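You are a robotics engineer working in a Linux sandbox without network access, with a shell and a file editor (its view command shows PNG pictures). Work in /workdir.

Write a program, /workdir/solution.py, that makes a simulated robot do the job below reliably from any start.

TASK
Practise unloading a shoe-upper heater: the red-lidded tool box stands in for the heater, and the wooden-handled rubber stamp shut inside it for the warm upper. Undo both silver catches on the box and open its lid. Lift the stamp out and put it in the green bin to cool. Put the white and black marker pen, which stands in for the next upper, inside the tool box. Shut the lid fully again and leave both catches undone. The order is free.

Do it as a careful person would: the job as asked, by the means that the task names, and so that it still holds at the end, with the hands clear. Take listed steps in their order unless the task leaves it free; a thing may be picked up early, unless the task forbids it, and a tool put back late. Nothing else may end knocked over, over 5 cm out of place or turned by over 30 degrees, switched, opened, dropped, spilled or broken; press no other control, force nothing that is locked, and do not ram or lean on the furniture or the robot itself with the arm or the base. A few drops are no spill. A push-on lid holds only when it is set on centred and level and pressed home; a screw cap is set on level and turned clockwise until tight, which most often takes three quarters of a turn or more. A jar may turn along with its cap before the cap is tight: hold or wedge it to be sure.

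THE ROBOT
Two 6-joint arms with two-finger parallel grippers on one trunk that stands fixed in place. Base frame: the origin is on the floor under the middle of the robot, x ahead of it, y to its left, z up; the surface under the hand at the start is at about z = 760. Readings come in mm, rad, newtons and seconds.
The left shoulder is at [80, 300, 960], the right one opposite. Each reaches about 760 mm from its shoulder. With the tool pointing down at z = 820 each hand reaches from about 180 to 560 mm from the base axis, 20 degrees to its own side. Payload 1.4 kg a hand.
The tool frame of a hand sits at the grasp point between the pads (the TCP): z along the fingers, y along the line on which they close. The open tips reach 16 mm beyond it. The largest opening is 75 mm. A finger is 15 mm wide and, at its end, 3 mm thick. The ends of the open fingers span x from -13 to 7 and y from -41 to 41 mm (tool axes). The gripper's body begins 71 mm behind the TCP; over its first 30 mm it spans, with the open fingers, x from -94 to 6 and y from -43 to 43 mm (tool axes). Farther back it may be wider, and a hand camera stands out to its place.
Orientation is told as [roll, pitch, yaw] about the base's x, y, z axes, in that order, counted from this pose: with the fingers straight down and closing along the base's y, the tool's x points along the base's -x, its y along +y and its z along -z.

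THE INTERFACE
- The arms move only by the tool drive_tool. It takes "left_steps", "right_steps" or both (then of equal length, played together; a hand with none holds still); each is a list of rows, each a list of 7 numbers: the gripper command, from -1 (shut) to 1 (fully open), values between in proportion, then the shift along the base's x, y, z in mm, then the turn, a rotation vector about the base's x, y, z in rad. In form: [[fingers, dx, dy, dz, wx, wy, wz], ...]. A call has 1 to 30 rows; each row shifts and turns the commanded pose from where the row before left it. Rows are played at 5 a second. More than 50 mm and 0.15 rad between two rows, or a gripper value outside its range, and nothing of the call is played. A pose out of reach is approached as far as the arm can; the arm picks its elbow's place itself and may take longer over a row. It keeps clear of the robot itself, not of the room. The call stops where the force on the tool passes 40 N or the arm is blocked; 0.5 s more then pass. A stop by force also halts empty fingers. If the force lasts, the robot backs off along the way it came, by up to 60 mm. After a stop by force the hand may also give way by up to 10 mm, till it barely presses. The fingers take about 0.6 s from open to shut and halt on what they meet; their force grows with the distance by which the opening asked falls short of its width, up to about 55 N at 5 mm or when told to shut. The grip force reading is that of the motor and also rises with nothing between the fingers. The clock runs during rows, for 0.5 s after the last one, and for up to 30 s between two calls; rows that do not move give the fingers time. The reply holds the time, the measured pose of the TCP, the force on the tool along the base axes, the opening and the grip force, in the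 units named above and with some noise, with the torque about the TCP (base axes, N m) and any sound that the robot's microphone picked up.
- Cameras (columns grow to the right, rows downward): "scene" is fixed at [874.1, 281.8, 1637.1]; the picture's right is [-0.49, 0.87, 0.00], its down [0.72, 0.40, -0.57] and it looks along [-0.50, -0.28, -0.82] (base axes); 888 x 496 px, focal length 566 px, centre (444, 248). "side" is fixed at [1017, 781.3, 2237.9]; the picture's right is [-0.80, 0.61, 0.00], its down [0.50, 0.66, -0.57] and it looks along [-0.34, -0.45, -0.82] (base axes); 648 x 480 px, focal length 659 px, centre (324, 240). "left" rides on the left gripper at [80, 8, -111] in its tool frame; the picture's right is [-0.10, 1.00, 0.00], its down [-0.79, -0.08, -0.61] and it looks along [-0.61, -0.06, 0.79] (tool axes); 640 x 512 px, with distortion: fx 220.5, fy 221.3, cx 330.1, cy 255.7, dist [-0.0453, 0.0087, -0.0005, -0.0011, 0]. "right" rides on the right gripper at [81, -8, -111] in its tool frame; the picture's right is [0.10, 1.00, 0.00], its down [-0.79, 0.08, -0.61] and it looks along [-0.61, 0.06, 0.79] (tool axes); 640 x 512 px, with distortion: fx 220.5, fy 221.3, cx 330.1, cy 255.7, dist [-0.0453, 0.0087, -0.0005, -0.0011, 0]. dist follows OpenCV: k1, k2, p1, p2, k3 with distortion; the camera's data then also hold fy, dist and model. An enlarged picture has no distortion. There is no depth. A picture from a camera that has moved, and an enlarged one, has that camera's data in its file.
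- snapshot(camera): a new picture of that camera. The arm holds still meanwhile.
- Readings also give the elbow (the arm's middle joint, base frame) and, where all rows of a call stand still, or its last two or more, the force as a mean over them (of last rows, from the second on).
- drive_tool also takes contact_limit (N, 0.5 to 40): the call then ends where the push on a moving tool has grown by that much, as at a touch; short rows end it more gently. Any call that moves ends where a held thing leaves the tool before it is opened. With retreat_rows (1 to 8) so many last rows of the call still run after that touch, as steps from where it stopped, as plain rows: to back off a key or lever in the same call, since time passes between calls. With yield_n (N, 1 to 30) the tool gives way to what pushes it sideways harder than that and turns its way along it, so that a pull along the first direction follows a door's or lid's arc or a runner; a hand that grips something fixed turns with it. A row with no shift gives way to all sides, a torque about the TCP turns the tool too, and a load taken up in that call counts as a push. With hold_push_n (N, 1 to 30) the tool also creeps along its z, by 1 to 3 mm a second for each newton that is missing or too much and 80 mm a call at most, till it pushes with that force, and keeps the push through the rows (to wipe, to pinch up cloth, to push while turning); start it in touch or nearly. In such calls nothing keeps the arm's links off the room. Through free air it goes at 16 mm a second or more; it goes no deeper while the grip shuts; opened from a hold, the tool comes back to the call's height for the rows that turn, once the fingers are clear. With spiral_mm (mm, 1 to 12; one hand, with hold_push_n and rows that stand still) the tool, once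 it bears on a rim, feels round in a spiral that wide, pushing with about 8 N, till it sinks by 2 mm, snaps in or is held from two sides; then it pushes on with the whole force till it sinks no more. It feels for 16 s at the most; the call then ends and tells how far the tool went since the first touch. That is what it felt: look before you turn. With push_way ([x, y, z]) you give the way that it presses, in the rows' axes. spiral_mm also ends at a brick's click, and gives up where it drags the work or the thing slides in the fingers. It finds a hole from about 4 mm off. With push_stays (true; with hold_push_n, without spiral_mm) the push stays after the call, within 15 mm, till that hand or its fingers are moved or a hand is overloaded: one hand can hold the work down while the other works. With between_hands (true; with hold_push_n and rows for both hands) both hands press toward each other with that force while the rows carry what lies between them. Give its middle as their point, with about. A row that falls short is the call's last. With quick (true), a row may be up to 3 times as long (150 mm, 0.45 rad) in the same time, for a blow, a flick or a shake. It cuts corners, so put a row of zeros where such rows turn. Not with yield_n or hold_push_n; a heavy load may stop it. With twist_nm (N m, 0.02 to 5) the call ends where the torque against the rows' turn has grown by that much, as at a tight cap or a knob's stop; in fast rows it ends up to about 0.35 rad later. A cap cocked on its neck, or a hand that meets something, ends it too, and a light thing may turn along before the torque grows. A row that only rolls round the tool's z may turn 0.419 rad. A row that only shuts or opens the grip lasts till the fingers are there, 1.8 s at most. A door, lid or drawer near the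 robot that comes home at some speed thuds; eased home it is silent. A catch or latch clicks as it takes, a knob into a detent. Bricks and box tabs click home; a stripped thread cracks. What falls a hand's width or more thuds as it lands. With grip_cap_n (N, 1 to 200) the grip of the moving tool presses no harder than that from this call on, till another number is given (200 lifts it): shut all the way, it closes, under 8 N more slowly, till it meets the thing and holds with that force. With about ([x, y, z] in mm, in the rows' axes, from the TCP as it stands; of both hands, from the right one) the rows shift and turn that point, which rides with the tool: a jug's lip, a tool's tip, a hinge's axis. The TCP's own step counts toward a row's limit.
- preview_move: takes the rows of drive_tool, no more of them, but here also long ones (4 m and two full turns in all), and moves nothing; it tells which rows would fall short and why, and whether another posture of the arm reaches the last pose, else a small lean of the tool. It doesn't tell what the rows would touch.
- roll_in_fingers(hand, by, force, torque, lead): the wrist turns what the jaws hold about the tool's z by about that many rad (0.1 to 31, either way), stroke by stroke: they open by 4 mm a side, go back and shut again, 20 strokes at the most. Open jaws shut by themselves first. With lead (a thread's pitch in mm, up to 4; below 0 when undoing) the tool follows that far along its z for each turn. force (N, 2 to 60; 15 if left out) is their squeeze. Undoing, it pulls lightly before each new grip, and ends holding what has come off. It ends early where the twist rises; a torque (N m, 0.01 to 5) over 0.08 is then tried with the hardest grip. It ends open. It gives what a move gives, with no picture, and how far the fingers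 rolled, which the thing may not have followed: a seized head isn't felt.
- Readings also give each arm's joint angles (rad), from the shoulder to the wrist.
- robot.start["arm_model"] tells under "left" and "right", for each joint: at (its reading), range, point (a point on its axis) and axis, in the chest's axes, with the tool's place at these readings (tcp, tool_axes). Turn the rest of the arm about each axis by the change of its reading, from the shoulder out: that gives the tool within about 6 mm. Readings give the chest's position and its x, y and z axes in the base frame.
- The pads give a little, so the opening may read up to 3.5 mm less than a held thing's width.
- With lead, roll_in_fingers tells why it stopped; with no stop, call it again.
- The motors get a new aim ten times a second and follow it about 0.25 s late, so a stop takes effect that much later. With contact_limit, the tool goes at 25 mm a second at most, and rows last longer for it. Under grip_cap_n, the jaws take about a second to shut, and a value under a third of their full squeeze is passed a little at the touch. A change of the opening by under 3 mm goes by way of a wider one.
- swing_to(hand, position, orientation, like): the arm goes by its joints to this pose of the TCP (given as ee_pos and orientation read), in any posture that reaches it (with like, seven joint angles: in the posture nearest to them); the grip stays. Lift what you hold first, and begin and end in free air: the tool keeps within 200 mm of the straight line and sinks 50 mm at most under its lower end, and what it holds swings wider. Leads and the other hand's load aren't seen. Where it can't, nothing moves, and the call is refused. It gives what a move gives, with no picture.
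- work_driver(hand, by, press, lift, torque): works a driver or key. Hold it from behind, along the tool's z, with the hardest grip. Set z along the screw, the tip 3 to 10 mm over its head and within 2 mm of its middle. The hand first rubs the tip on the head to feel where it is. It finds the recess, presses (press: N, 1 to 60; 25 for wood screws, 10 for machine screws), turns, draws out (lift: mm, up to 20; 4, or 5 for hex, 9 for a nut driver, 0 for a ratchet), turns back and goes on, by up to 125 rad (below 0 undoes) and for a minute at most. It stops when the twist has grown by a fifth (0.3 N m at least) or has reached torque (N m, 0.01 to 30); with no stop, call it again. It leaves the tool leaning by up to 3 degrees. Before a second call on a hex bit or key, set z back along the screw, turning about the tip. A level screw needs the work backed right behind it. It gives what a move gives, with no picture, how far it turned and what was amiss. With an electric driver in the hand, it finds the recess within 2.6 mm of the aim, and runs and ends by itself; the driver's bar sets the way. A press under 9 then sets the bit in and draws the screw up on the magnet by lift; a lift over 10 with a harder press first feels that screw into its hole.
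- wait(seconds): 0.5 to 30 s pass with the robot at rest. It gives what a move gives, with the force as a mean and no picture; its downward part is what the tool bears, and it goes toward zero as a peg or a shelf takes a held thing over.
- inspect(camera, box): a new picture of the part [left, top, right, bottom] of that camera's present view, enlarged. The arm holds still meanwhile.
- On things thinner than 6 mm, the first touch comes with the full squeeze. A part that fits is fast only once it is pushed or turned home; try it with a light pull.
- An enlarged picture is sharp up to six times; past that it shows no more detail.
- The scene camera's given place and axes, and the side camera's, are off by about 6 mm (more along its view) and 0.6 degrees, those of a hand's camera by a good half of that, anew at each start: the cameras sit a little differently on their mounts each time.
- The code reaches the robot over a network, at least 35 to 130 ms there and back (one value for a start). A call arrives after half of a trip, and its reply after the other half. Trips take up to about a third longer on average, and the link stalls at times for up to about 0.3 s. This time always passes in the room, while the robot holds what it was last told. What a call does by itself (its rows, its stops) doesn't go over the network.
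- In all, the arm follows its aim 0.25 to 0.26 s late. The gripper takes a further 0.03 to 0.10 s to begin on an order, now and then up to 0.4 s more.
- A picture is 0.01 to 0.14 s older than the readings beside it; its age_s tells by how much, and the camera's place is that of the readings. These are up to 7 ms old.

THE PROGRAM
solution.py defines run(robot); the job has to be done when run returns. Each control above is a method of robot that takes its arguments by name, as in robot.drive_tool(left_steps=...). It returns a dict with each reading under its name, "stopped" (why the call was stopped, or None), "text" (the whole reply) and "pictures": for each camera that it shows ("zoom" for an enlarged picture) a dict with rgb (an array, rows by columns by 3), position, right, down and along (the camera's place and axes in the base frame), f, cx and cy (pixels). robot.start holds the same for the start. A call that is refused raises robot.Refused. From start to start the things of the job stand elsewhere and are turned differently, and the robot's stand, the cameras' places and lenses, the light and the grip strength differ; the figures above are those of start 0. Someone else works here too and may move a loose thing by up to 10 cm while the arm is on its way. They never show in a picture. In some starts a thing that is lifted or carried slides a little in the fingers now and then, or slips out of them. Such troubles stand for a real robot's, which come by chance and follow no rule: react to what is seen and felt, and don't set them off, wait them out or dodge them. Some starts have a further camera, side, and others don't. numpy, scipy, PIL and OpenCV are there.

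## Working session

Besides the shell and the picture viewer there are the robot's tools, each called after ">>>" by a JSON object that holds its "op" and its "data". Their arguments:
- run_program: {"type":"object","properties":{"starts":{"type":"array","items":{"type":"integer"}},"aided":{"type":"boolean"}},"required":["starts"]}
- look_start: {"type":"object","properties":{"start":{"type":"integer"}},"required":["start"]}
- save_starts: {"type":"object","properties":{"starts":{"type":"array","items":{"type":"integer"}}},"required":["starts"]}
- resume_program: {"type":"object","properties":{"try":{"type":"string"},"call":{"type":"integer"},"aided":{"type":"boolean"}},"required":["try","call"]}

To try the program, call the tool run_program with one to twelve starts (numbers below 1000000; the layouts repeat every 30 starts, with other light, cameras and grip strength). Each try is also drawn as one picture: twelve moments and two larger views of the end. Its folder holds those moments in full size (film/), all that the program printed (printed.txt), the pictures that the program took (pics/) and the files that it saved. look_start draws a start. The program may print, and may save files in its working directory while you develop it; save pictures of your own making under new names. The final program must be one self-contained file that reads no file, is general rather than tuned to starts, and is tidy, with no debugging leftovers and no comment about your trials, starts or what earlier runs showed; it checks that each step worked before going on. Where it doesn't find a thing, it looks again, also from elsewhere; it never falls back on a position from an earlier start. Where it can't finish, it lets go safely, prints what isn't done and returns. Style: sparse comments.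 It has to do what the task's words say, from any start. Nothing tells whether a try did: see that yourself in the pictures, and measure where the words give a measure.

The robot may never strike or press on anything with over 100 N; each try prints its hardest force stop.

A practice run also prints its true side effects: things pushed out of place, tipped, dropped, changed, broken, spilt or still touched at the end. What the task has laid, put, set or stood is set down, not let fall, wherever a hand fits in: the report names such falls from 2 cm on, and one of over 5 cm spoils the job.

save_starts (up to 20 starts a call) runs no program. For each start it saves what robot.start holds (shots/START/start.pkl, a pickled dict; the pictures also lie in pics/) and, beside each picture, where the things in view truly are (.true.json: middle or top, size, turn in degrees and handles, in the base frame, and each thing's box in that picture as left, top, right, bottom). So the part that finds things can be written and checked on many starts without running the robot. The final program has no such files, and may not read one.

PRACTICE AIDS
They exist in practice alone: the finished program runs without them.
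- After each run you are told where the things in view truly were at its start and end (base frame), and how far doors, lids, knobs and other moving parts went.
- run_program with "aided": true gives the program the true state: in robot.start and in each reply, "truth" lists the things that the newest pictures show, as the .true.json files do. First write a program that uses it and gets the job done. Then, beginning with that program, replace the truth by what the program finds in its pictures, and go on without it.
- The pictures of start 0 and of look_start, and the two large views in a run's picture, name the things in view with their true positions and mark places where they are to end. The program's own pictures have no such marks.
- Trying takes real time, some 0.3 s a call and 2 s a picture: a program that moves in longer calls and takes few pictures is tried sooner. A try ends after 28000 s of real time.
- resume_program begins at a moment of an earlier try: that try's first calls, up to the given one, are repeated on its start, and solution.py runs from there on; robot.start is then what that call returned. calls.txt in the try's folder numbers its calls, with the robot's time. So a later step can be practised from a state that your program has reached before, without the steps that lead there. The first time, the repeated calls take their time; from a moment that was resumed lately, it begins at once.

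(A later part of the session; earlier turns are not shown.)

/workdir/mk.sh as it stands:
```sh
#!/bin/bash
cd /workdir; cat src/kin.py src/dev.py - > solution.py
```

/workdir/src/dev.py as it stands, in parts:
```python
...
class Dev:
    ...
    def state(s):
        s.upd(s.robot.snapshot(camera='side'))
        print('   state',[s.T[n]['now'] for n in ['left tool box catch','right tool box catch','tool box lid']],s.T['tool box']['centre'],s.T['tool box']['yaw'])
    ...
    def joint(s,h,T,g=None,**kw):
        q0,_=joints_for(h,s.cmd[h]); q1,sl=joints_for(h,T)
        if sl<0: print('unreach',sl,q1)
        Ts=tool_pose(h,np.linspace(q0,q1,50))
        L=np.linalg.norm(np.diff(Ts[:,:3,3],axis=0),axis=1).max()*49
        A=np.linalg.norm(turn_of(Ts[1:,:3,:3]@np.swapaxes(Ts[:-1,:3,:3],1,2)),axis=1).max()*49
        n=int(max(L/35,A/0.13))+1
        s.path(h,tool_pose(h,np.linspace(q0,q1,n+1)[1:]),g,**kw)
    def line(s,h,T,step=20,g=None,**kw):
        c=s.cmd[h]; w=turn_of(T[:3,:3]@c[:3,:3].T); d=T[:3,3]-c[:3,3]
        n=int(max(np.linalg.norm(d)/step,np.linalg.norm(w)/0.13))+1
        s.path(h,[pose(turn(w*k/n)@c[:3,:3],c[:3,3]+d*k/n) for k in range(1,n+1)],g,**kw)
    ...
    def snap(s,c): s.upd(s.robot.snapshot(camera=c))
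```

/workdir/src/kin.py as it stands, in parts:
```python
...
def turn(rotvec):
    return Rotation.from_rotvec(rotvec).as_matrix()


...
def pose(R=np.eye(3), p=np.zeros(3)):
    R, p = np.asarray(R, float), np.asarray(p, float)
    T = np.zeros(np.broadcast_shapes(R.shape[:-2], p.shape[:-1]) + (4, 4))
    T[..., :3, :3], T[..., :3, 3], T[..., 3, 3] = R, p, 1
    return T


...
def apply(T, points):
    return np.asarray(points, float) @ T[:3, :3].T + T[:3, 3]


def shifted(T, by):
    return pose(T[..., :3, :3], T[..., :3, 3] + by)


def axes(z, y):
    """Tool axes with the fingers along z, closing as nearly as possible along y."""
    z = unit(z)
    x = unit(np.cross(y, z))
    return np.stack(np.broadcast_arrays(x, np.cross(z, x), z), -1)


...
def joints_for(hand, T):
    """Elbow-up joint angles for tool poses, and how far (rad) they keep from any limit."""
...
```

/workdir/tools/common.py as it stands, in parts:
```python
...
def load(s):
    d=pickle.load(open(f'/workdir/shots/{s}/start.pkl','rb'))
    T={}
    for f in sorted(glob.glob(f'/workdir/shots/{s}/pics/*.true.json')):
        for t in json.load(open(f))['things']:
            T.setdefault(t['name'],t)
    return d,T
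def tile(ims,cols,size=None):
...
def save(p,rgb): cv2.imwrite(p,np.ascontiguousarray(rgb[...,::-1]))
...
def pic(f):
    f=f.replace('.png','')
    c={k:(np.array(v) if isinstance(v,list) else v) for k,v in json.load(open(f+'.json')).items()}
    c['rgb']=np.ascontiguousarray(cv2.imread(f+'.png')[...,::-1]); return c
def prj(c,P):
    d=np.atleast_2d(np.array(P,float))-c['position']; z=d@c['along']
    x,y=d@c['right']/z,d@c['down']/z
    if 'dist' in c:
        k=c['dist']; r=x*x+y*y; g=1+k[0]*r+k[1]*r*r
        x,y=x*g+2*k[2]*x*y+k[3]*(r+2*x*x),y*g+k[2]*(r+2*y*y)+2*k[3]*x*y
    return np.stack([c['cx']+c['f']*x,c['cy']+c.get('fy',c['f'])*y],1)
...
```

```bash
cd /workdir; head -22 runs/005_start0/printed.txt; cat > tools/sheet.py <<'E'
import sys
from common import *
run,pat=sys.argv[1],sys.argv[2]
cols=int(sys.argv[3]) if len(sys.argv)>3 else 3
w=int(sys.argv[4]) if len(sys.argv)>4 else 500
sl=eval('np.s_['+sys.argv[5]+']') if len(sys.argv)>5 else np.s_[:]
d=glob.glob(f'/workdir/runs/{int(run):03d}_*')[0]
fs=list(np.array(sorted(glob.glob(d+'/'+pat)))[sl])
ims=[]
for f in fs:
    im=np.ascontiguousarray(cv2.imread(f)[...,::-1]); cv2.putText(im,f.split('/')[-1][:-4],(5,25),0,0.8,(255,255,0),2); ims.append(im)
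h=int(w*max(i.shape[0]/i.shape[1] for i in ims))
save('/workdir/v/a.png',tile(ims,cols,(w,h))); print(len(fs))
E
python3 tools/sheet.py 5 'pics/*zoom.png' 3 500
```

```text
l 1.3 at [ -46.7 -301.8  198.3] lag [-0.  -1.4 -6.8] [0.1 0.9 0.1] F [-1.2  1.1 -3.6] op 0.0  
l 3.9 at [-111.7 -181.7  206.8] lag [ 0.3 -0.2 -2.8] [0.  0.7 0.1] F [-5.   5.4  0.1] op 0.0  
l 5.1 at [-109.4 -138.4  176.7] lag [ 2.6 -4.9  2.1] [-0.1  0.1 -0.3] F [ 3.9 -4.7 -0.6] op 0.0  
l 6.6 at [-112.4 -133.5  166.1] lag [-0.4  0.   6.5] [-0.1 -0.7 -0.4] F [ 0.1 -0.8  1.4] op 0.0  
   state [0.1, 0.1, -0.0] [575.0, 62.0, 821.0] -135.0
l 7.6 at [-115.5 -131.1  165.6] lag [-3.5  2.4 13. ] [-0.2 -2.  -0.3] F [-0.8 -0.4  3. ] op 0.0  
   state [0.1, 0.1, -0.0] [575.0, 62.0, 821.0] -135.0
l 8.6 at [-117.7 -128.2  165. ] lag [-5.7  6.3 18.4] [-0.2 -3.3 -0.4] F [ 1.9 -2.1  3. ] op 0.0  
   state [0.2, 0.1, -0.0] [575.0, 62.0, 821.0] -135.0
l 9.7 at [-119.9 -126.2  165. ] lag [-7.9 11.3 24.4] [-0.6 -4.7 -0.6] F [-1.6  1.3  4.5] op 0.0  
   state [0.2, 0.1, -0.0] [575.0, 62.0, 821.0] -135.0
l 10.7 at [-122.  -126.2  164.8] lag [-10.   17.3  29.2] [-1.2 -6.  -1.1] F [-2.1  2.7  4. ] op 0.0  
   state [0.3, 0.1, -0.0] [575.0, 62.0, 821.0] -135.0
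l 12.0 at [-124.1 -129.1  164.1] lag [-12.1  20.4  34.5] [-1.4 -7.5 -1.5] F [ 1.3 -0.6  4.2] op 0.0  
   state [0.6, 0.1, -0.0] [575.0, 62.0, 821.0] -135.0
l 13.3 at [-125.9 -131.1  163.8] lag [-13.9  24.4  42.2] [-1.5 -8.9 -1.7] F [-3.   3.3  6.4] op 0.0  
   state [1.6, 0.1, -0.0] [575.0, 62.0, 821.0] -135.0
l 14.5 at [-129.9 -131.1  163. ] lag [-17.9  27.4  49.4] [ -1.5 -10.3  -1.7] F [-2.8  1.8  6.9] op 0.0  
   state [2.0, 0.1, -0.0] [575.0, 62.0, 821.0] -135.0
l 16.0 at [-111.2 -199.6  164.5] lag [ 0.8  1.9 -5.1] [0.1 0.9 0.2] F [-2.7  2.3 -1. ] op 0.0  
   state [42.5, 0.1, -0.0] [575.0, 62.0, 821.0] -135.0
l 18.3 at [ 111.3 -180.3  209. ] lag [-0.7  1.1 -0.6] [ 0.6  0.6 -0.2] F [-2.1  3.7  1.7] op 0.0  
8
```

View /workdir/v/a.png

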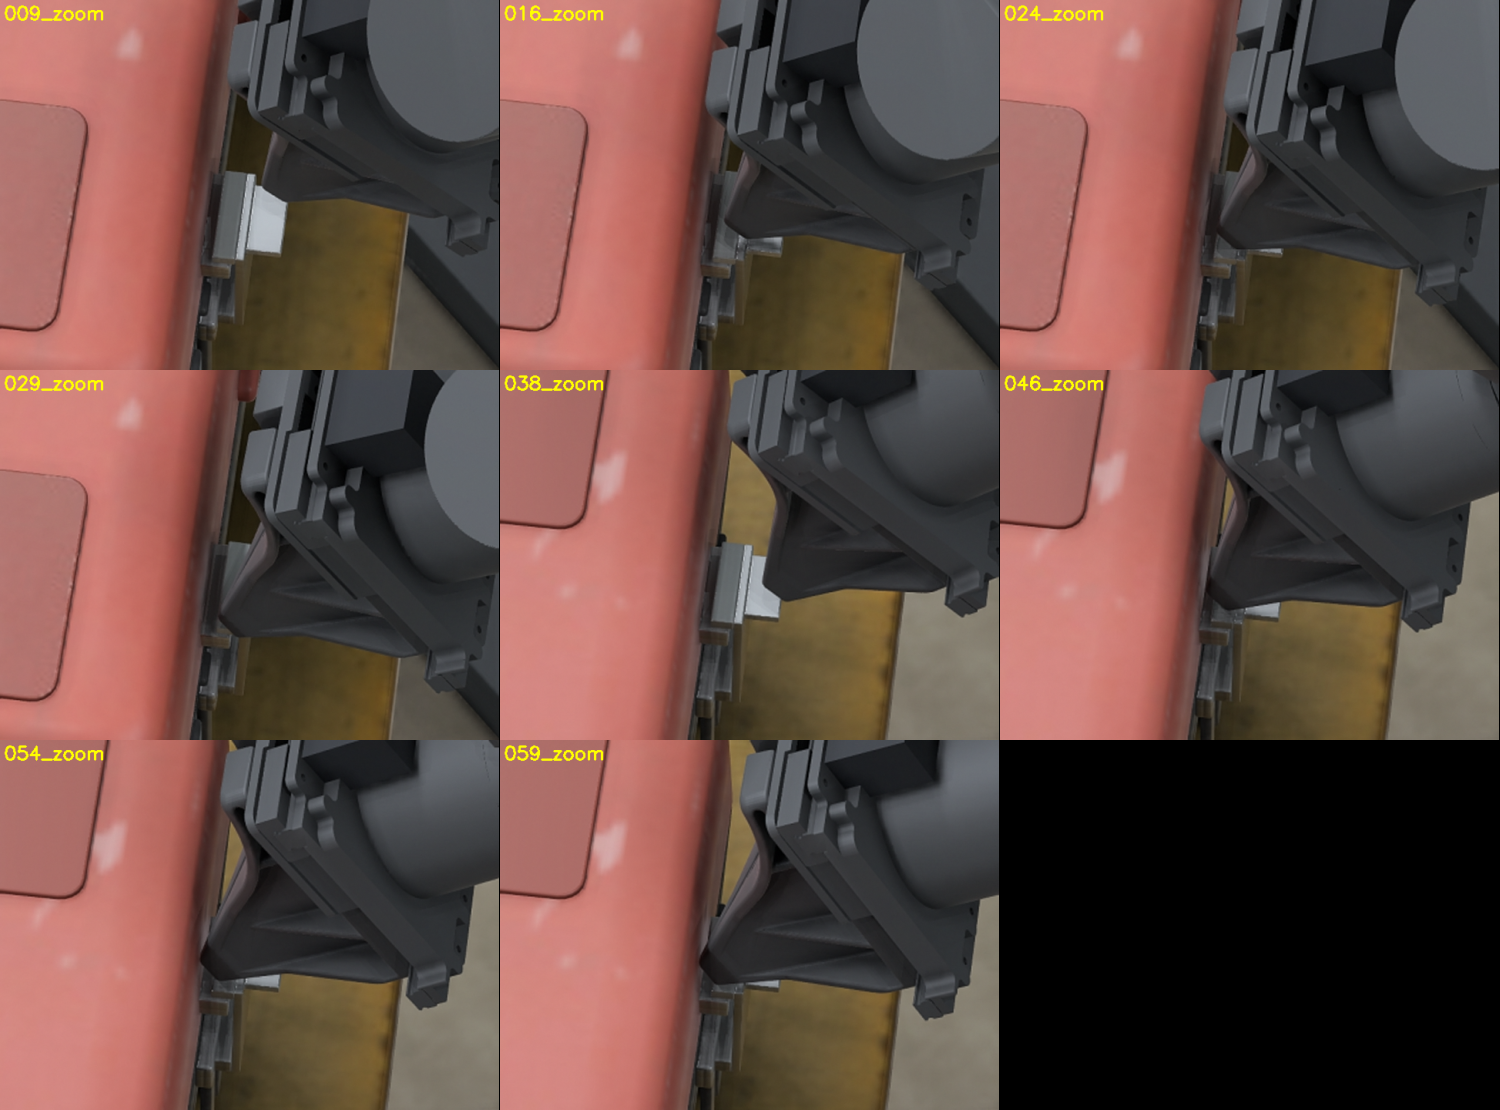

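```bash
cd /workdir/tools; cat >> common.py <<'E'
def trueB(T):
    a=np.radians(T['tool box']['yaw']); R=turn([0,0,a])
    p=np.array(T['tool box lid']['pivot'])-102.5*R[:,1]; p[2]=760
    return pose(R,p)
def rect(c,B,o,a,b,na,nb,sc):
    A,Bb=np.meshgrid(np.arange(int(na*sc))/sc,np.arange(int(nb*sc))/sc)
    P=np.array(o)+A.reshape(-1,1)*np.array(a)+Bb.reshape(-1,1)*np.array(b)
    p=(prj(c,apply(B,P))-0.5).reshape(A.shape+(2,)).astype(np.float32)
    return cv2.remap(c['rgb'],p[...,0],p[...,1],cv2.INTER_CUBIC)
E
python3 -c "
from common import *
ims=[]
for s in (7,32,2,19):
    d,T=load(s); B=trueB(T)
    im=rect(d['pictures']['scene'],B,[-220,140,180],[1,0,0],[0,-1,0],440,280,2)
    for x in range(-200,201,20):
        for y in range(-120,121,20): cv2.circle(im,((x+220)*2,(140-y)*2),2 if x%100==0 and y%100==0 else 1,(0,255,0),-1)
    ims.append(im)
save('../v/a.png',tile(ims,2))
"; python3 -c "
from common import *
fs=sorted(glob.glob('../runs/005_start0/pics/*left.png'))
save('../v/b.png',tile([pic(f)['rgb'] for f in fs[1:4]+fs[5:8]],3))"
```

```text
(no output)
```

View /workdir/v/a.png

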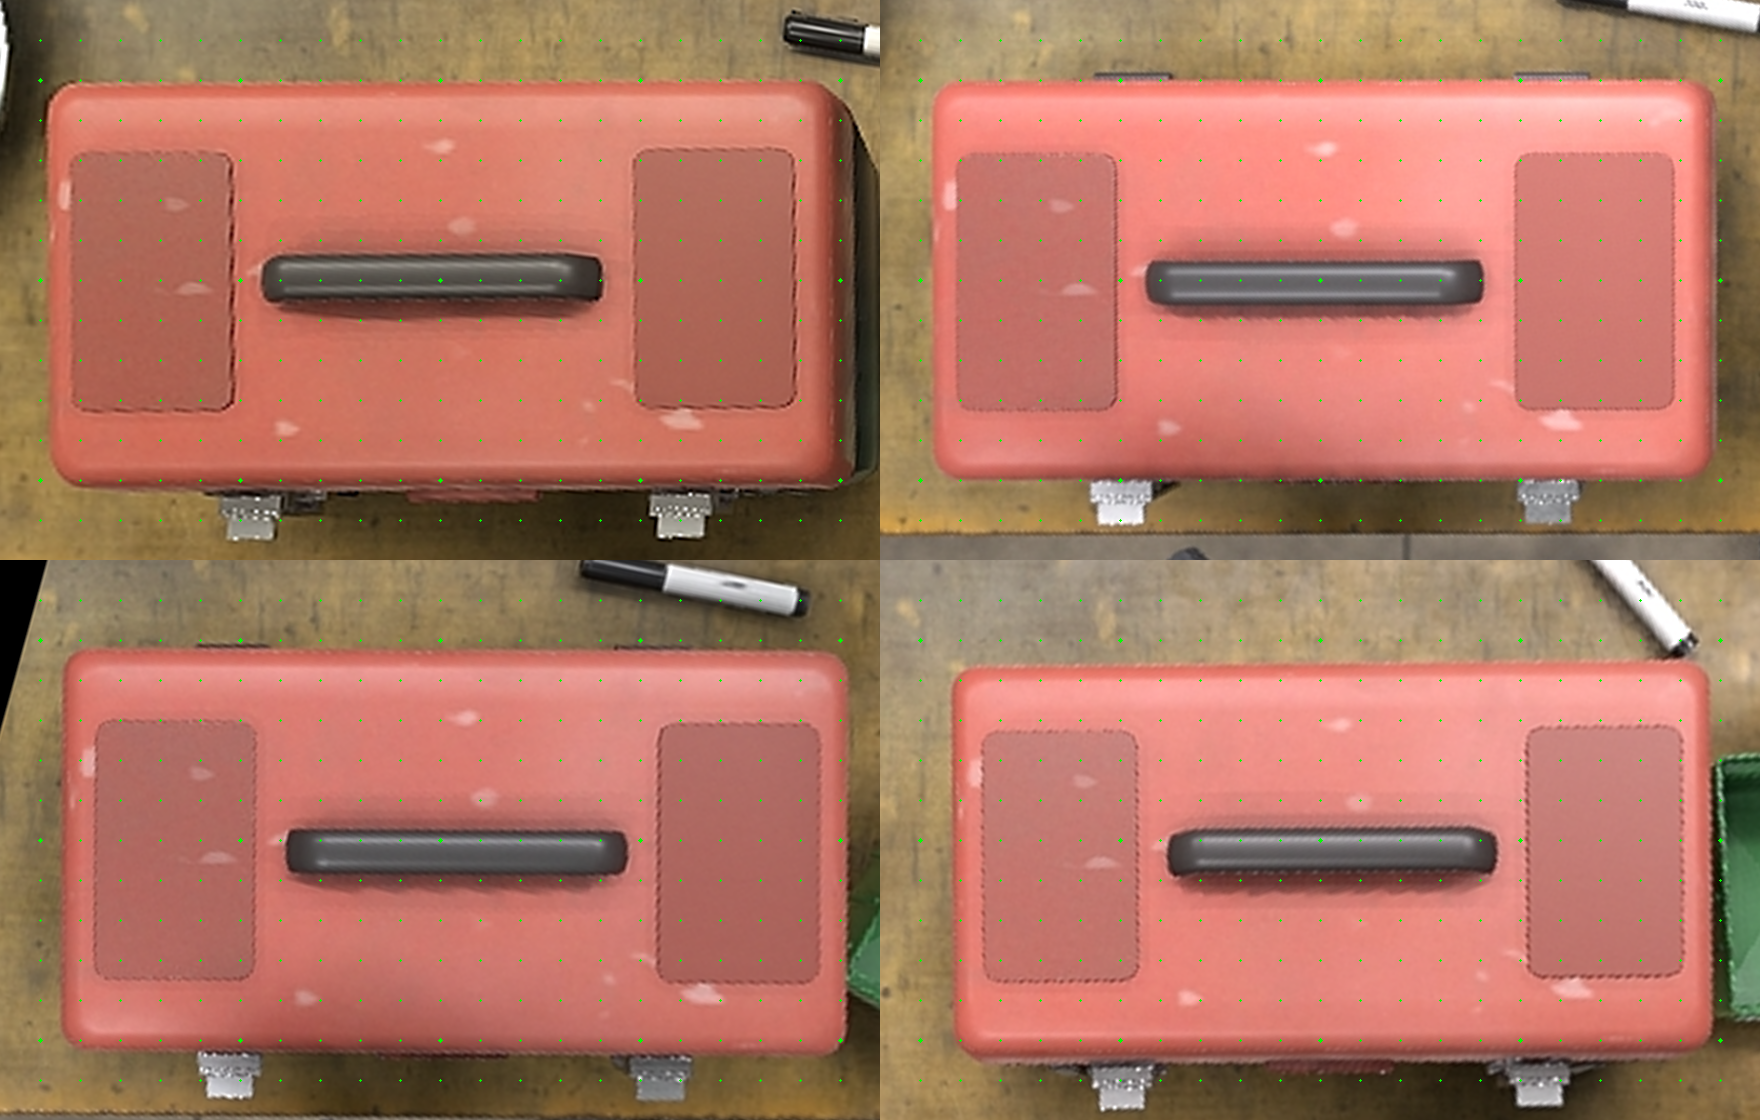

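View /workdir/v/b.png

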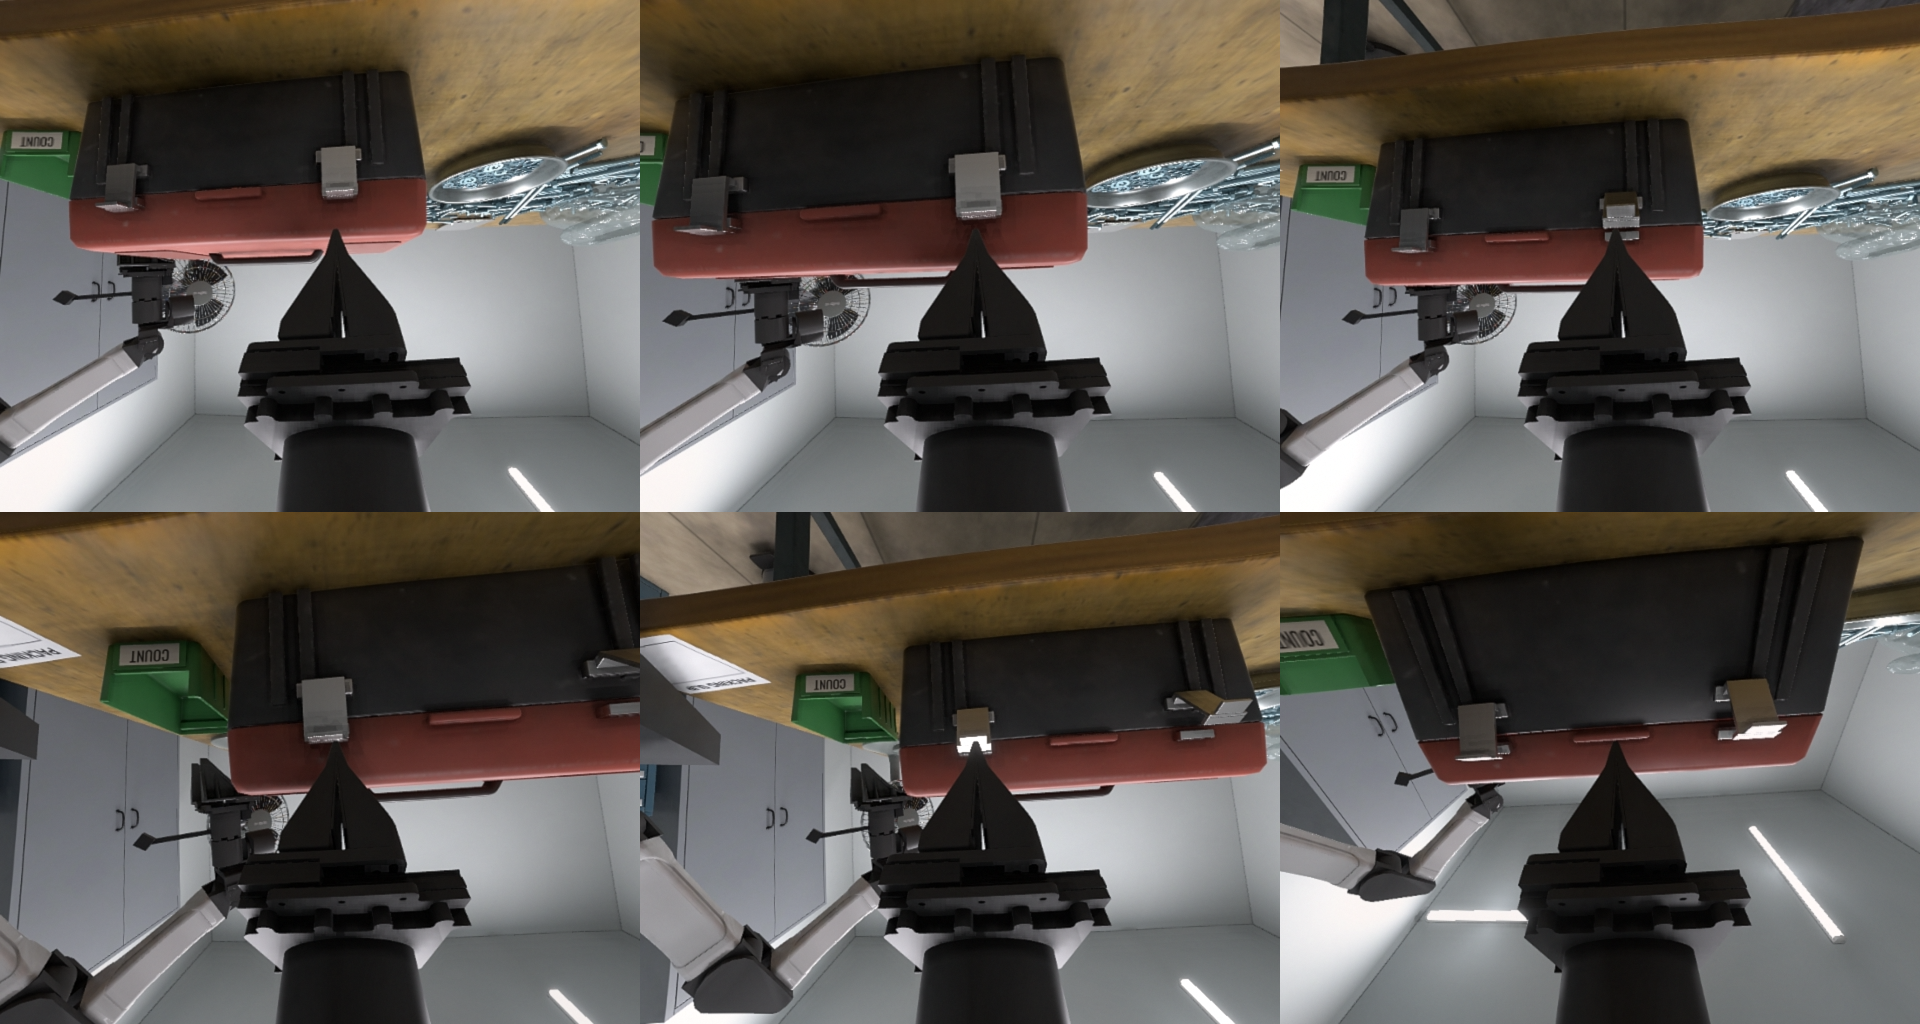

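```bash
cd /workdir; tail -3 runs/005_start0/calls.txt; ./mk.sh <<'E'
TIP=np.array([0,0,15.])
def run(robot):
    d=Dev(robot); h='left'; B=d.B; d.g[h]=-1
    def tp(p,tilt,az=0):
        t=np.radians(tilt); R=turn([0,0,np.radians(az)])@axes([0,np.sin(t),-np.cos(t)],[-1,0,0])
        return B@pose(R,np.array(p)-R@TIP)
    for u in (-112,112):
        d.joint(h,tp([u,-170,180],50))
        d.line(h,tp([u,-132,160],50))
        for y,z in [(-138,135),(-148,120),(-155,100),(-160,80)]:
            d.line(h,tp([u,y,z],50),6); d.state()
        d.line(h,tp([u,-190,160],50)); d.state(); d.snap(h)
    d.joint(h,tp([0,-140,105],80))
    d.line(h,tp([0,-98,105],80),6); d.snap(h)
    def arc(a,r=202,dz=0):
        a=np.radians(a); return [0,102.5-r*np.cos(a),124+r*np.sin(a)]
    for a in (0,5,10,15,20,30):
        d.line(h,tp(arc(a,200-min(a,15)),80),6); d.state()
    d.snap(h); d.snap('scene')
    d.line(h,tp(arc(15,185),80),6); d.state()
    for a in (30,40,50,60,50,60,70,60,70,80,70,80,90,80):
        d.line(h,tp(arc(a,190 if a<60 else 200),80+a/5),6); d.state()
        if a==70: d.snap(h); d.snap('scene')
E
```

```text
57 30.4 s snapshot
58 32.2 s drive_tool
59 32.2 s snapshot
```

>>> {"op": "resume_program", "data": {"try": "005_start0", "call": 58, "aided": true}}

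```text
start 0: the program ran to its end; ended at 95 s after 81 calls; force stops 0; side effects: tool box was pushed out of place; stamp was dragged, not carried; picture: runs/006_start0/film.png
truly, at the start (base frame, mm): left tool box catch middle [574.0, 220.0, 880.0], turned to 0.1 degrees (shut 0.0, open 80.0); right tool box catch middle [416.0, 62.0, 880.0], turned to 0.1 degrees (shut 0.0, open 80.0); tool box lid middle [575.0, 62.0, 927.0], turned to -0.0 degrees (shut 0.0, open 105.0); rubber stamp middle [541.0, 25.0, 803.0], turned -135.0 degrees; counting bin middle [359.0, -173.0, 795.0], turned -143.0 degrees; marker pen middle [551.0, -180.0, 769.0], turned -131.0 degrees; tool box middle [575.0, 62.0, 821.0], turned -135.0 degrees; ink pad middle [438.0, -368.0, 768.0], turned -135.0 degrees; battery fan speed dial middle [582.0, -469.0, 807.0], turned to 0.0 degrees (shut 0.0, open 120.0); paper packing slip middle [161.0, -210.0, 760.0], its own corners [[173.0, -120.0, 761.0], [72.0, -228.0, 760.0], [148.0, -300.0, 760.0], [249.0, -192.0, 761.0]], 100% lying open; battery fan middle [576.0, -539.0, 959.0], turned 175.0 degrees; battery fan vanes middle [579.0, -497.0, 1025.0], turned to 0.0 degrees (shut 0.0, open 180.0); reject bin middle [732.0, -414.0, 805.0], turned -135.0 degrees; rusty small nut middle [728.0, -438.0, 769.0], turned -90.0 degrees; small washer middle [778.0, -273.0, 765.0], turned -106.0 degrees; small washer middle [788.0, -302.0, 765.0], turned -113.0 degrees
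truly, at the end (base frame, mm): left tool box catch middle [605.0, 197.0, 854.0], turned to 80.0 degrees (shut 0.0, open 80.0); right tool box catch middle [452.0, 33.0, 854.0], turned to 80.0 degrees (shut 0.0, open 80.0); tool box lid middle [621.0, 29.0, 927.0], turned to -0.0 degrees (shut 0.0, open 105.0); rubber stamp middle [588.0, -10.0, 803.0], turned -133.0 degrees; counting bin middle [359.0, -173.0, 795.0], turned -143.0 degrees; marker pen middle [563.0, -191.0, 770.0], turned -137.0 degrees; tool box middle [620.0, 29.0, 821.0], turned -133.0 degrees; ink pad middle [438.0, -368.0, 768.0], turned -135.0 degrees; battery fan speed dial middle [582.0, -469.0, 807.0], turned to 0.0 degrees (shut 0.0, open 120.0); paper packing slip middle [161.0, -210.0, 760.0], its own corners [[173.0, -120.0, 761.0], [72.0, -228.0, 760.0], [148.0, -300.0, 760.0], [249.0, -192.0, 761.0]], 100% lying open; battery fan middle [576.0, -539.0, 959.0], turned 175.0 degrees; battery fan vanes middle [579.0, -497.0, 1025.0], turned to 0.0 degrees (shut 0.0, open 180.0); reject bin middle [732.0, -414.0, 805.0], turned -135.0 degrees; rusty small nut middle [728.0, -438.0, 769.0], turned -90.0 degrees; small washer middle [778.0, -273.0, 765.0], turned -106.0 degrees; small washer middle [788.0, -302.0, 765.0], turned -113.0 degrees
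truly, parts that move: left tool box catch turns from 0 (shut) to 80 (open) degrees: 0.1 at the start, 0.1 to 80 on the way, 80 at the end; right tool box catch turns from 0 (shut) to 80 (open) degrees: 0.1 at the start, 0 to 80 on the way, 80 at the end; tool box lid turns from 0 (shut) to 105 (open) degrees: -0 at the start, -0 to 13.9 on the way, -0 at the end; battery fan speed dial turns from 0 (shut) to 120 (open) degrees: 0 at the start, 0 to 0 on the way, 0 at the end; battery fan vanes turns from 0 (shut) to 180 (open) degrees: 0 at the start, 0 to 0 on the way, 0 at the end
52.0, 821.0] -132.0
l 66.3 at [  3.1 -85.7 179.2] lag [  3.1 -13.2 -39.9] [1.6 6.9 1. ] F [-0.1 -4.9 -4.9] op 0.0  
   state [80.0, 80.0, 12.7] [603.0, 43.0, 821.0] -132.0
l 68.8 at [  3.9 -96.4 157.3] lag [  3.9  -5.4 -17.2] [0.6 3.7 0.7] F [ 0.8  0.3 -0.2] op 0.0  [('heard', 'thud')]
   state [80.0, 80.0, -0.0] [603.0, 43.0, 821.0] -132.0
l 71.1 at [  4.  -86.4 185.9] lag [  4.   -9.4 -34.1] [1.3 5.6 0.5] F [-0.3 -3.  -3. ] op 0.0  
   state [80.0, 80.0, 0.0] [603.0, 43.0, 821.0] -132.0
l 72.9 at [  1.3 -70.8 206.9] lag [  1.3 -12.8 -39.8] [1.2 6.7 0.7] F [ 0.5 -7.  -4.6] op 0.0  
   state [80.0, 80.0, 4.2] [611.0, 37.0, 821.0] -133.0
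l 74.7 at [ -0.1 -44.7 247. ] lag [ -0.1 -10.1 -22.5] [0.8 4.  0.5] F [ 1.6 -8.  -0.2] op 0.0  
   state [80.0, 80.0, 13.9] [620.0, 29.0, 821.0] -133.0
l 76.5 at [  1.6 -16.4 293.4] lag [ 1.6 -3.9 -3.3] [ 0.   0.3 -0.3] F [ 1.8 -3.3 -0.2] op 0.0  [('heard', 'thud')]
   state [80.0, 80.0, -0.0] [620.0, 29.0, 821.0] -133.0
l 78.3 at [  2.3 -34.2 258.9] lag [  2.3   0.4 -10.6] [-0.4  1.6  0.2] F [-1.9  3.2 -0.3] op 0.0  
   state [80.0, 80.0, -0.0] [620.0, 29.0, 821.0] -133.0
l 80.2 at [  1.8 -16.3 294.4] lag [ 1.8 -3.8 -2.3] [-0.2 -0.1 -0.1] F [ 1.7 -4.7 -0.6] op 0.0  
   state [80.0, 80.0, -0.0] [620.0, 29.0, 821.0] -133.0
l 82.0 at [  2.5  13.7 307.8] lag [ 2.5 -5.4 -3.1] [-0.2  0.2  0. ] F [ 4.  -8.4 -0.2] op 0.0  
   state [80.0, 80.0, -0.0] [620.0, 29.0, 821.0] -133.0
l 83.9 at [  2.3  -9.8 285. ] lag [  2.3   2.7 -11.7] [-0.3  1.4 -0.1] F [-3.1  5.8 -0.2] op 0.0  
   state [80.0, 80.0, -0.0] [620.0, 29.0, 821.0] -133.0
l 85.8 at [  1.3  15.  309.5] lag [ 1.3 -4.2 -1.4] [-0.3  0.2  0.1] F [ 1.8 -3.1  2.4] op 0.0  
   state [80.0, 80.0, -0.0] [620.0, 29.0, 821.0] -133.0
l 87.8 at [  1.8  49.3 317.6] lag [ 1.8 -3.5 -1.8] [-0.1 -0.1 -0.3] F [ 3.4 -8.5 -1. ] op 0.0  
   state [80.0, 80.0, -0.0] [620.0, 29.0, 821.0] -133.0
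l 89.6 at [  2.8  20.5 298.7] lag [  2.8   1.4 -12.2] [-0.4  1.3 -0. ] F [-2.2  4.5 -0.1] op 0.0  
   state [80.0, 80.0, -0.0] [620.0, 29.0, 821.0] -133.0
l 91.5 at [  1.6  49.  318.6] lag [ 1.6 -3.9 -0.8] [-0.4  0.2 -0.3] F [ 2.  -3.4  1.6] op 0.0  
   state [80.0, 80.0, -0.0] [620.0, 29.0, 821.0] -133.0
l 93.4 at [  1.6  83.2 320.7] lag [ 1.6 -4.4 -1.2] [-0.3 -0.3 -0.3] F [ 3.3 -6.8 -1. ] op 0.0  
   state [80.0, 80.0, -0.0] [620.0, 29.0, 821.0] -133.0
l 95.2 at [  2.3  55.1 308. ] lag [  2.3   2.3 -11.4] [-0.3  1.  -0. ] F [-2.8  6.3 -0.3] op 0.0  
   state [80.0, 80.0, -0.0] [620.0, 29.0, 821.0] -133.0
```

```bash
cd /workdir; head -42 runs/006_start0/printed.txt; python3 tools/sheet.py 6 'film/*.png' 3 500 3:9
```

```text
l 34.1 at [-106.4 -181.5  186.8] lag [ 5.6 -0.1 -2.8] [-0.7  0.2  0.3] F [ 4.2 -1.1 -2.8] op 0.0  
l 35.3 at [-108.1 -146.8  166.8] lag [ 3.9 -3.3 -2.8] [-0.5  0.6  0.1] F [ 4.7 -3.5  0.4] op 0.0  
l 36.8 at [-108.9 -151.1  148.9] lag [ 3.1 -1.6  4.3] [-0.4  0.4  0.5] F [-0.  -1.   3.6] op 0.0  
   state [48.8, 26.0, -0.0] [575.0, 62.0, 821.0] -135.0
l 38.2 at [-110.  -160.6  131.1] lag [ 2.  -1.1  1.5] [-0.2  0.5  0.8] F [-0.8  0.6  1.3] op 0.0  
   state [75.6, 26.0, -0.0] [575.0, 62.0, 821.0] -135.0
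l 39.7 at [-109.4 -161.6  126. ] lag [ 2.6  4.9 16.4] [-2.1 -0.9 -0.2] F [ 0.4 -1.6  7.9] op 0.0  
   state [80.0, 26.1, -0.0] [575.0, 62.0, 821.0] -135.0
l 41.1 at [-110.7 -161.5  123.6] lag [ 1.3 10.  34. ] [-3.9 -3.1 -1.3] F [ 0.8 -3.7 11.8] op 0.0  
   state [80.0, 26.1, -0.0] [576.0, 61.0, 821.0] -135.0
l 42.7 at [-107.2 -201.6  158.8] lag [  4.8  -0.1 -10.8] [-0.6  1.4  0.3] F [-0.4  1.8 -3.6] op 0.0  
   state [80.0, 26.1, -0.0] [576.0, 61.0, 821.0] -135.0
l 45.2 at [ 115.  -181.5  185. ] lag [ 3.   0.  -4.6] [-0.   0.9  0.1] F [-3.3  4.7  0.7] op 0.0  
l 46.3 at [ 115.3 -147.7  164.6] lag [ 3.3 -4.2 -5. ] [-0.1  0.8  0.1] F [ 0.1 -4.5 -0.3] op 0.0  
l 47.9 at [ 114.1 -154.7  142.3] lag [ 2.1 -5.2 -2.3] [0.4 1.3 0.7] F [-0.6 -3.6  5.7] op 0.0  
   state [80.0, 48.8, -0.0] [576.0, 61.0, 821.0] -135.0
l 49.3 at [ 114.6 -163.5  125.4] lag [ 2.6 -4.  -4.2] [0.5 1.1 1. ] F [ 0.4 -2.8  3.5] op 0.0  
   state [80.0, 74.4, -0.0] [576.0, 61.0, 821.0] -135.0
l 50.7 at [ 114.4 -161.1  120.5] lag [ 2.4  5.4 10.9] [-1.6 -1.2  0.4] F [ 0.9 -5.7  8.8] op 0.0  
   state [80.0, 80.0, -0.0] [578.0, 60.0, 821.0] -135.0
l 52.1 at [ 115.9 -163.7   91.5] lag [3.9 7.8 1.9] [-1.9 -0.8 -0.3] F [0.9 0.4 1.3] op 0.0  
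   state [80.0, 80.0, -0.0] [589.0, 56.0, 821.0] -132.0
l 53.8 at [ 114.9 -201.8  160.4] lag [ 2.9 -0.3 -9.2] [0.  1.  0.7] F [ 1.1  0.1 -4.5] op 0.0  
   state [80.0, 80.0, -0.0] [589.0, 56.0, 821.0] -132.0
l 56.0 at [   2.1 -152.6  105.3] lag [ 2.1  2.1 -2.3] [0.  0.1 0. ] F [-0.4  0.4  4.2] op 0.0  
l 58.2 at [   1.8 -115.   107. ] lag [ 1.8 -2.2 -0.6] [-0.1 -0.3 -0.2] F [ 0.2 -2.5  1.5] op 0.0  
l 59.6 at [   3.3 -115.2  116.4] lag [  3.3  -2.9 -10.2] [ 0.1  1.  -0. ] F [-0.  -0.4 -4.4] op 0.0  
   state [80.0, 80.0, -0.0] [589.0, 56.0, 821.0] -132.0
l 60.8 at [   3.5 -111.6  128.2] lag [  3.5  -5.1 -15.4] [0.4 2.1 0.1] F [-0.6 -1.5 -3.9] op 0.0  
   state [80.0, 80.0, -0.0] [589.0, 56.0, 821.0] -132.0
l 62.1 at [   3.7 -111.   129.6] lag [  3.7 -11.6 -30. ] [1.  4.9 0.6] F [ 0.4 -4.5 -6.2] op 0.0  
   state [80.0, 80.0, -0.0] [589.0, 56.0, 821.0] -132.0
l 63.3 at [   4.  -108.7  130.9] lag [  4.  -17.7 -43.6] [1.7 7.6 1.4] F [ 0.6 -6.2 -6.2] op 0.0  
   state [80.0, 80.0, -0.0] [590.0, 55.0, 821.0] -132.0
l 64.5 at [   4.6 -103.8  144. ] lag [  4.6 -17.6 -45.9] [2.  8.1 1.5] F [-0.4 -5.1 -6.2] op 0.0  
   state [80.0, 80.0, 3.4] [593.0, 52.0, 821.0] -132.0
l 66.3 at [  3.1 -85.7 179.2] lag [  3.1 -13.2 -39.9] [1.6 6.9 1. ] F [-0.1 -4.9 -4.9] op 0.0  
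   state [80.0, 80.0, 12.7] [603.0, 43.0, 821.0] -132.0
l 68.8 at [  3.9 -96.4 157.3] lag [  3.9  -5.4 -17.2] [0.6 3.7 0.7] F [ 0.8  0.3 -0.2] op 0.0  [('heard', 'thud')]
   state [80.0, 80.0, -0.0] [603.0, 43.0, 821.0] -132.0
l 71.1 at [  4.  -86.4 185.9] lag [  4.   -9.4 -34.1] [1.3 5.6 0.5] F [-0.3 -3.  -3. ] op 0.0  
   state [80.0, 80.0, 0.0] [603.0, 43.0, 821.0] -132.0
6
```

View /workdir/v/a.png

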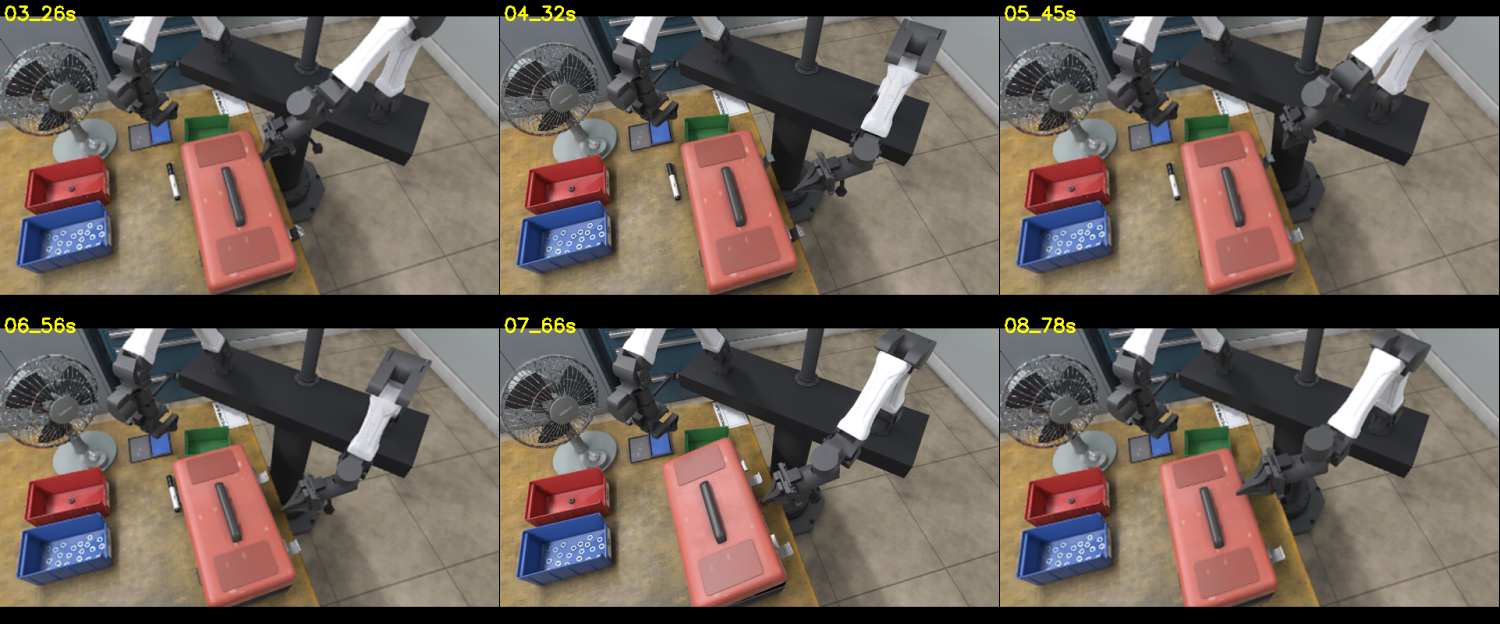

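```bash
cd /workdir; grep -n " 49\.[0-9] s" runs/006_start0/calls.txt; ./mk.sh <<'E'
def run(robot):
    d=Dev(robot); h='left'; B=d.B; d.g[h]=-1
    def tp(p,tilt,az=0):
        t=np.radians(tilt); R=turn([0,0,np.radians(az)])@axes([0,np.sin(t),-np.cos(t)],[0,0,1])
        return B@pose(R,np.array(p)-R@[0,-37.5,15])
    d.line(h,shifted(d.cmd[h],B[:3,:3]@[0,-30,50]))
    print(joints_for(h,tp([0,-130,110],78)))
    d.joint(h,tp([0,-140,150],70),g=1)
    d.line(h,tp([0,-130,110],78)); d.snap(h)
    d.line(h,tp([0,-101,110],78),6); d.snap(h); d.state()
    def arc(a,r=202,dz=0):
        a=np.radians(a); return [0,102.5-r*np.cos(a),124+r*np.sin(a)+dz]
    for a in (0,5,10,20,30):
        d.line(h,tp(arc(a,202-a/3,25),85),6); d.state()
        if a in (10,30): d.snap(h)
    for a in (40,50,60,50,70,60,80,70,90,80):
        d.line(h,tp(arc(a,190,max(0,25-(a-30)*.6)),85),6); d.state()
        if a in (60,80): d.snap(h)
    d.snap('scene')
E
```

```text
78:78 49.3 s drive_tool
79:79 49.4 s snapshot
```

>>> {"op": "resume_program", "data": {"try": "006_start0", "call": 78, "aided": true}}

```text
start 0: the program ran to its end; ended at 86 s after 46 calls; force stops 0; side effects: none; picture: runs/007_start0/film.png
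truly, at the start (base frame, mm): left tool box catch middle [574.0, 220.0, 880.0], turned to 0.1 degrees (shut 0.0, open 80.0); right tool box catch middle [416.0, 62.0, 880.0], turned to 0.1 degrees (shut 0.0, open 80.0); tool box lid middle [575.0, 62.0, 927.0], turned to -0.0 degrees (shut 0.0, open 105.0); rubber stamp middle [541.0, 25.0, 803.0], turned -135.0 degrees; counting bin middle [359.0, -173.0, 795.0], turned -143.0 degrees; marker pen middle [551.0, -180.0, 769.0], turned -131.0 degrees; tool box middle [575.0, 62.0, 821.0], turned -135.0 degrees; ink pad middle [438.0, -368.0, 768.0], turned -135.0 degrees; battery fan speed dial middle [582.0, -469.0, 807.0], turned to 0.0 degrees (shut 0.0, open 120.0); paper packing slip middle [161.0, -210.0, 760.0], its own corners [[173.0, -120.0, 761.0], [72.0, -228.0, 760.0], [148.0, -300.0, 760.0], [249.0, -192.0, 761.0]], 100% lying open; battery fan middle [576.0, -539.0, 959.0], turned 175.0 degrees; battery fan vanes middle [579.0, -497.0, 1025.0], turned to 0.0 degrees (shut 0.0, open 180.0); reject bin middle [732.0, -414.0, 805.0], turned -135.0 degrees; rusty small nut middle [728.0, -438.0, 769.0], turned -90.0 degrees; small washer middle [778.0, -273.0, 765.0], turned -106.0 degrees; small washer middle [788.0, -302.0, 765.0], turned -113.0 degrees
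truly, at the end (base frame, mm): left tool box catch middle [595.0, 215.0, 854.0], turned to 80.0 degrees (shut 0.0, open 80.0); right tool box catch middle [428.0, 65.0, 855.0], turned to 77.2 degrees (shut 0.0, open 80.0); tool box lid middle [596.0, 47.0, 927.0], turned to -0.0 degrees (shut 0.0, open 105.0); rubber stamp middle [559.0, 11.0, 803.0], turned -138.0 degrees; counting bin middle [359.0, -173.0, 795.0], turned -143.0 degrees; marker pen middle [551.0, -180.0, 769.0], turned -131.0 degrees; tool box middle [595.0, 47.0, 821.0], turned -138.0 degrees; ink pad middle [438.0, -368.0, 768.0], turned -135.0 degrees; battery fan speed dial middle [582.0, -469.0, 807.0], turned to 0.0 degrees (shut 0.0, open 120.0); paper packing slip middle [161.0, -210.0, 760.0], its own corners [[173.0, -120.0, 761.0], [72.0, -228.0, 760.0], [148.0, -300.0, 760.0], [249.0, -192.0, 761.0]], 100% lying open; battery fan middle [576.0, -539.0, 959.0], turned 175.0 degrees; battery fan vanes middle [579.0, -497.0, 1025.0], turned to 0.0 degrees (shut 0.0, open 180.0); reject bin middle [732.0, -414.0, 805.0], turned -135.0 degrees; rusty small nut middle [728.0, -438.0, 769.0], turned -90.0 degrees; small washer middle [778.0, -273.0, 765.0], turned -106.0 degrees; small washer middle [788.0, -302.0, 765.0], turned -113.0 degrees
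truly, parts that move: left tool box catch turns from 0 (shut) to 80 (open) degrees: 0.1 at the start, 0.1 to 80 on the way, 80 at the end; right tool box catch turns from 0 (shut) to 80 (open) degrees: 0.1 at the start, 0.1 to 77.2 on the way, 77.2 at the end; tool box lid turns from 0 (shut) to 105 (open) degrees: -0 at the start, -0 to -0 on the way, -0 at the end; battery fan speed dial turns from 0 (shut) to 120 (open) degrees: 0 at the start, 0 to 0 on the way, 0 at the end; battery fan vanes turns from 0 (shut) to 180 (open) degrees: 0 at the start, 0 to 0 on the way, 0 at the end
.5 -1.2 -0.9] F [ 0.3 -0.7  4.8] op 74.8  
l 56.8 at [  -6.  -109.4  157.6] lag [-6.  -1.5  7.8] [ 0.3 -1.4  0.1] F [ 0.8 -7.5  1.8] op 74.8  
   state [80.0, 76.5, -0.0] [592.0, 49.0, 821.0] -138.0
l 58.8 at [  -1.7 -107.5  179.6] lag [-1.7  3.7 -8.1] [ 1.2  1.5 -0.8] F [-0.9  2.8 -3.8] op 74.8  
   state [80.0, 76.5, -0.0] [592.0, 49.0, 821.0] -138.0
l 60.0 at [  -0.6 -107.7  199.9] lag [-0.6  1.1 -5.2] [ 0.7  0.5 -0.7] F [-0.8 -0.1 -4.8] op 74.8  
   state [80.0, 76.6, -0.0] [592.0, 49.0, 821.0] -138.0
l 61.3 at [   0.6 -103.3  216.3] lag [ 0.6  1.5 -5.9] [ 0.7  0.5 -0.9] F [ 0.2 -2.6 -2.4] op 74.8  
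   state [80.0, 76.6, -0.0] [592.0, 49.0, 821.0] -138.0
l 63.1 at [ -0.8 -94.1 233.7] lag [ -0.8  -1.3 -20.8] [ 1.5  3.  -0.5] F [ 0.2 -3.3 -4.5] op 74.9  
   state [80.0, 76.6, -0.0] [592.0, 49.0, 821.0] -138.0
l 65.0 at [ -0.1 -73.4 271. ] lag [ -0.1   2.  -12.7] [ 1.   2.1 -0.7] F [ 0.3 -1.7 -2. ] op 74.8  
   state [80.0, 77.2, -0.0] [595.0, 47.0, 821.0] -138.0
l 66.6 at [  1.  -53.3 303.4] lag [ 1.   1.4 -0.4] [ 0.3 -0.2 -0.9] F [ 0.7 -3.7 -1.3] op 74.8  
   state [80.0, 77.2, -0.0] [595.0, 47.0, 821.0] -138.0
l 68.3 at [  0.6 -30.2 324. ] lag [0.6 1.1 2.8] [ 0.4 -0.5 -0.9] F [ 1.7 -4.5  0.3] op 74.8  
   state [80.0, 77.2, -0.0] [595.0, 47.0, 821.0] -138.0
l 70.1 at [  0.3  -3.3 338.2] lag [0.3 0.9 4. ] [ 0.5 -0.6 -0.9] F [ 0.2 -4.3 -0.3] op 74.8  
   state [80.0, 77.2, -0.0] [595.0, 47.0, 821.0] -138.0
l 72.0 at [ -1.1 -24.6 315.3] lag [-1.1  6.7 -5.9] [ 1.   0.8 -0.7] F [-1.1  4.7 -0.1] op 74.8  
   state [80.0, 77.2, -0.0] [595.0, 47.0, 821.0] -138.0
l 74.8 at [ -0.5  26.9 345.7] lag [-0.5  1.1  3.5] [ 0.5 -0.6 -0.9] F [ 0.9 -6.  -1.3] op 74.8  
   state [80.0, 77.2, -0.0] [595.0, 47.0, 821.0] -138.0
l 76.6 at [ -0.8   2.9 327.3] lag [-0.8  7.  -6.9] [ 1.1  0.9 -0.7] F [-0.6  5.1  0.8] op 74.8  
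   state [80.0, 77.2, -0.0] [595.0, 47.0, 821.0] -138.0
l 79.5 at [ -0.7  58.5 354.5] lag [-0.7  0.7  4.7] [ 0.4 -0.7 -1. ] F [ 0.8 -5.4 -2.2] op 74.8  
   state [80.0, 77.2, -0.0] [595.0, 47.0, 821.0] -138.0
l 81.3 at [ -0.2  31.7 334.2] lag [-0.2  5.9 -8. ] [ 1.2  0.8 -0.7] F [-2.6  7.8  0. ] op 74.8  
   state [80.0, 77.2, -0.0] [595.0, 47.0, 821.0] -138.0
l 84.2 at [  0.   91.9 358.2] lag [0.  1.1 5.5] [ 0.4 -0.7 -1. ] F [ 3.3 -9.7 -1.2] op 74.8  
   state [80.0, 77.2, -0.0] [595.0, 47.0, 821.0] -138.0
l 86.0 at [  0.1  64.2 341. ] lag [ 0.1  6.3 -8.8] [ 1.2  0.9 -0.7] F [-2.4  8.3  0.6] op 74.8  
   state [80.0, 77.2, -0.0] [595.0, 47.0, 821.0] -138.0
```

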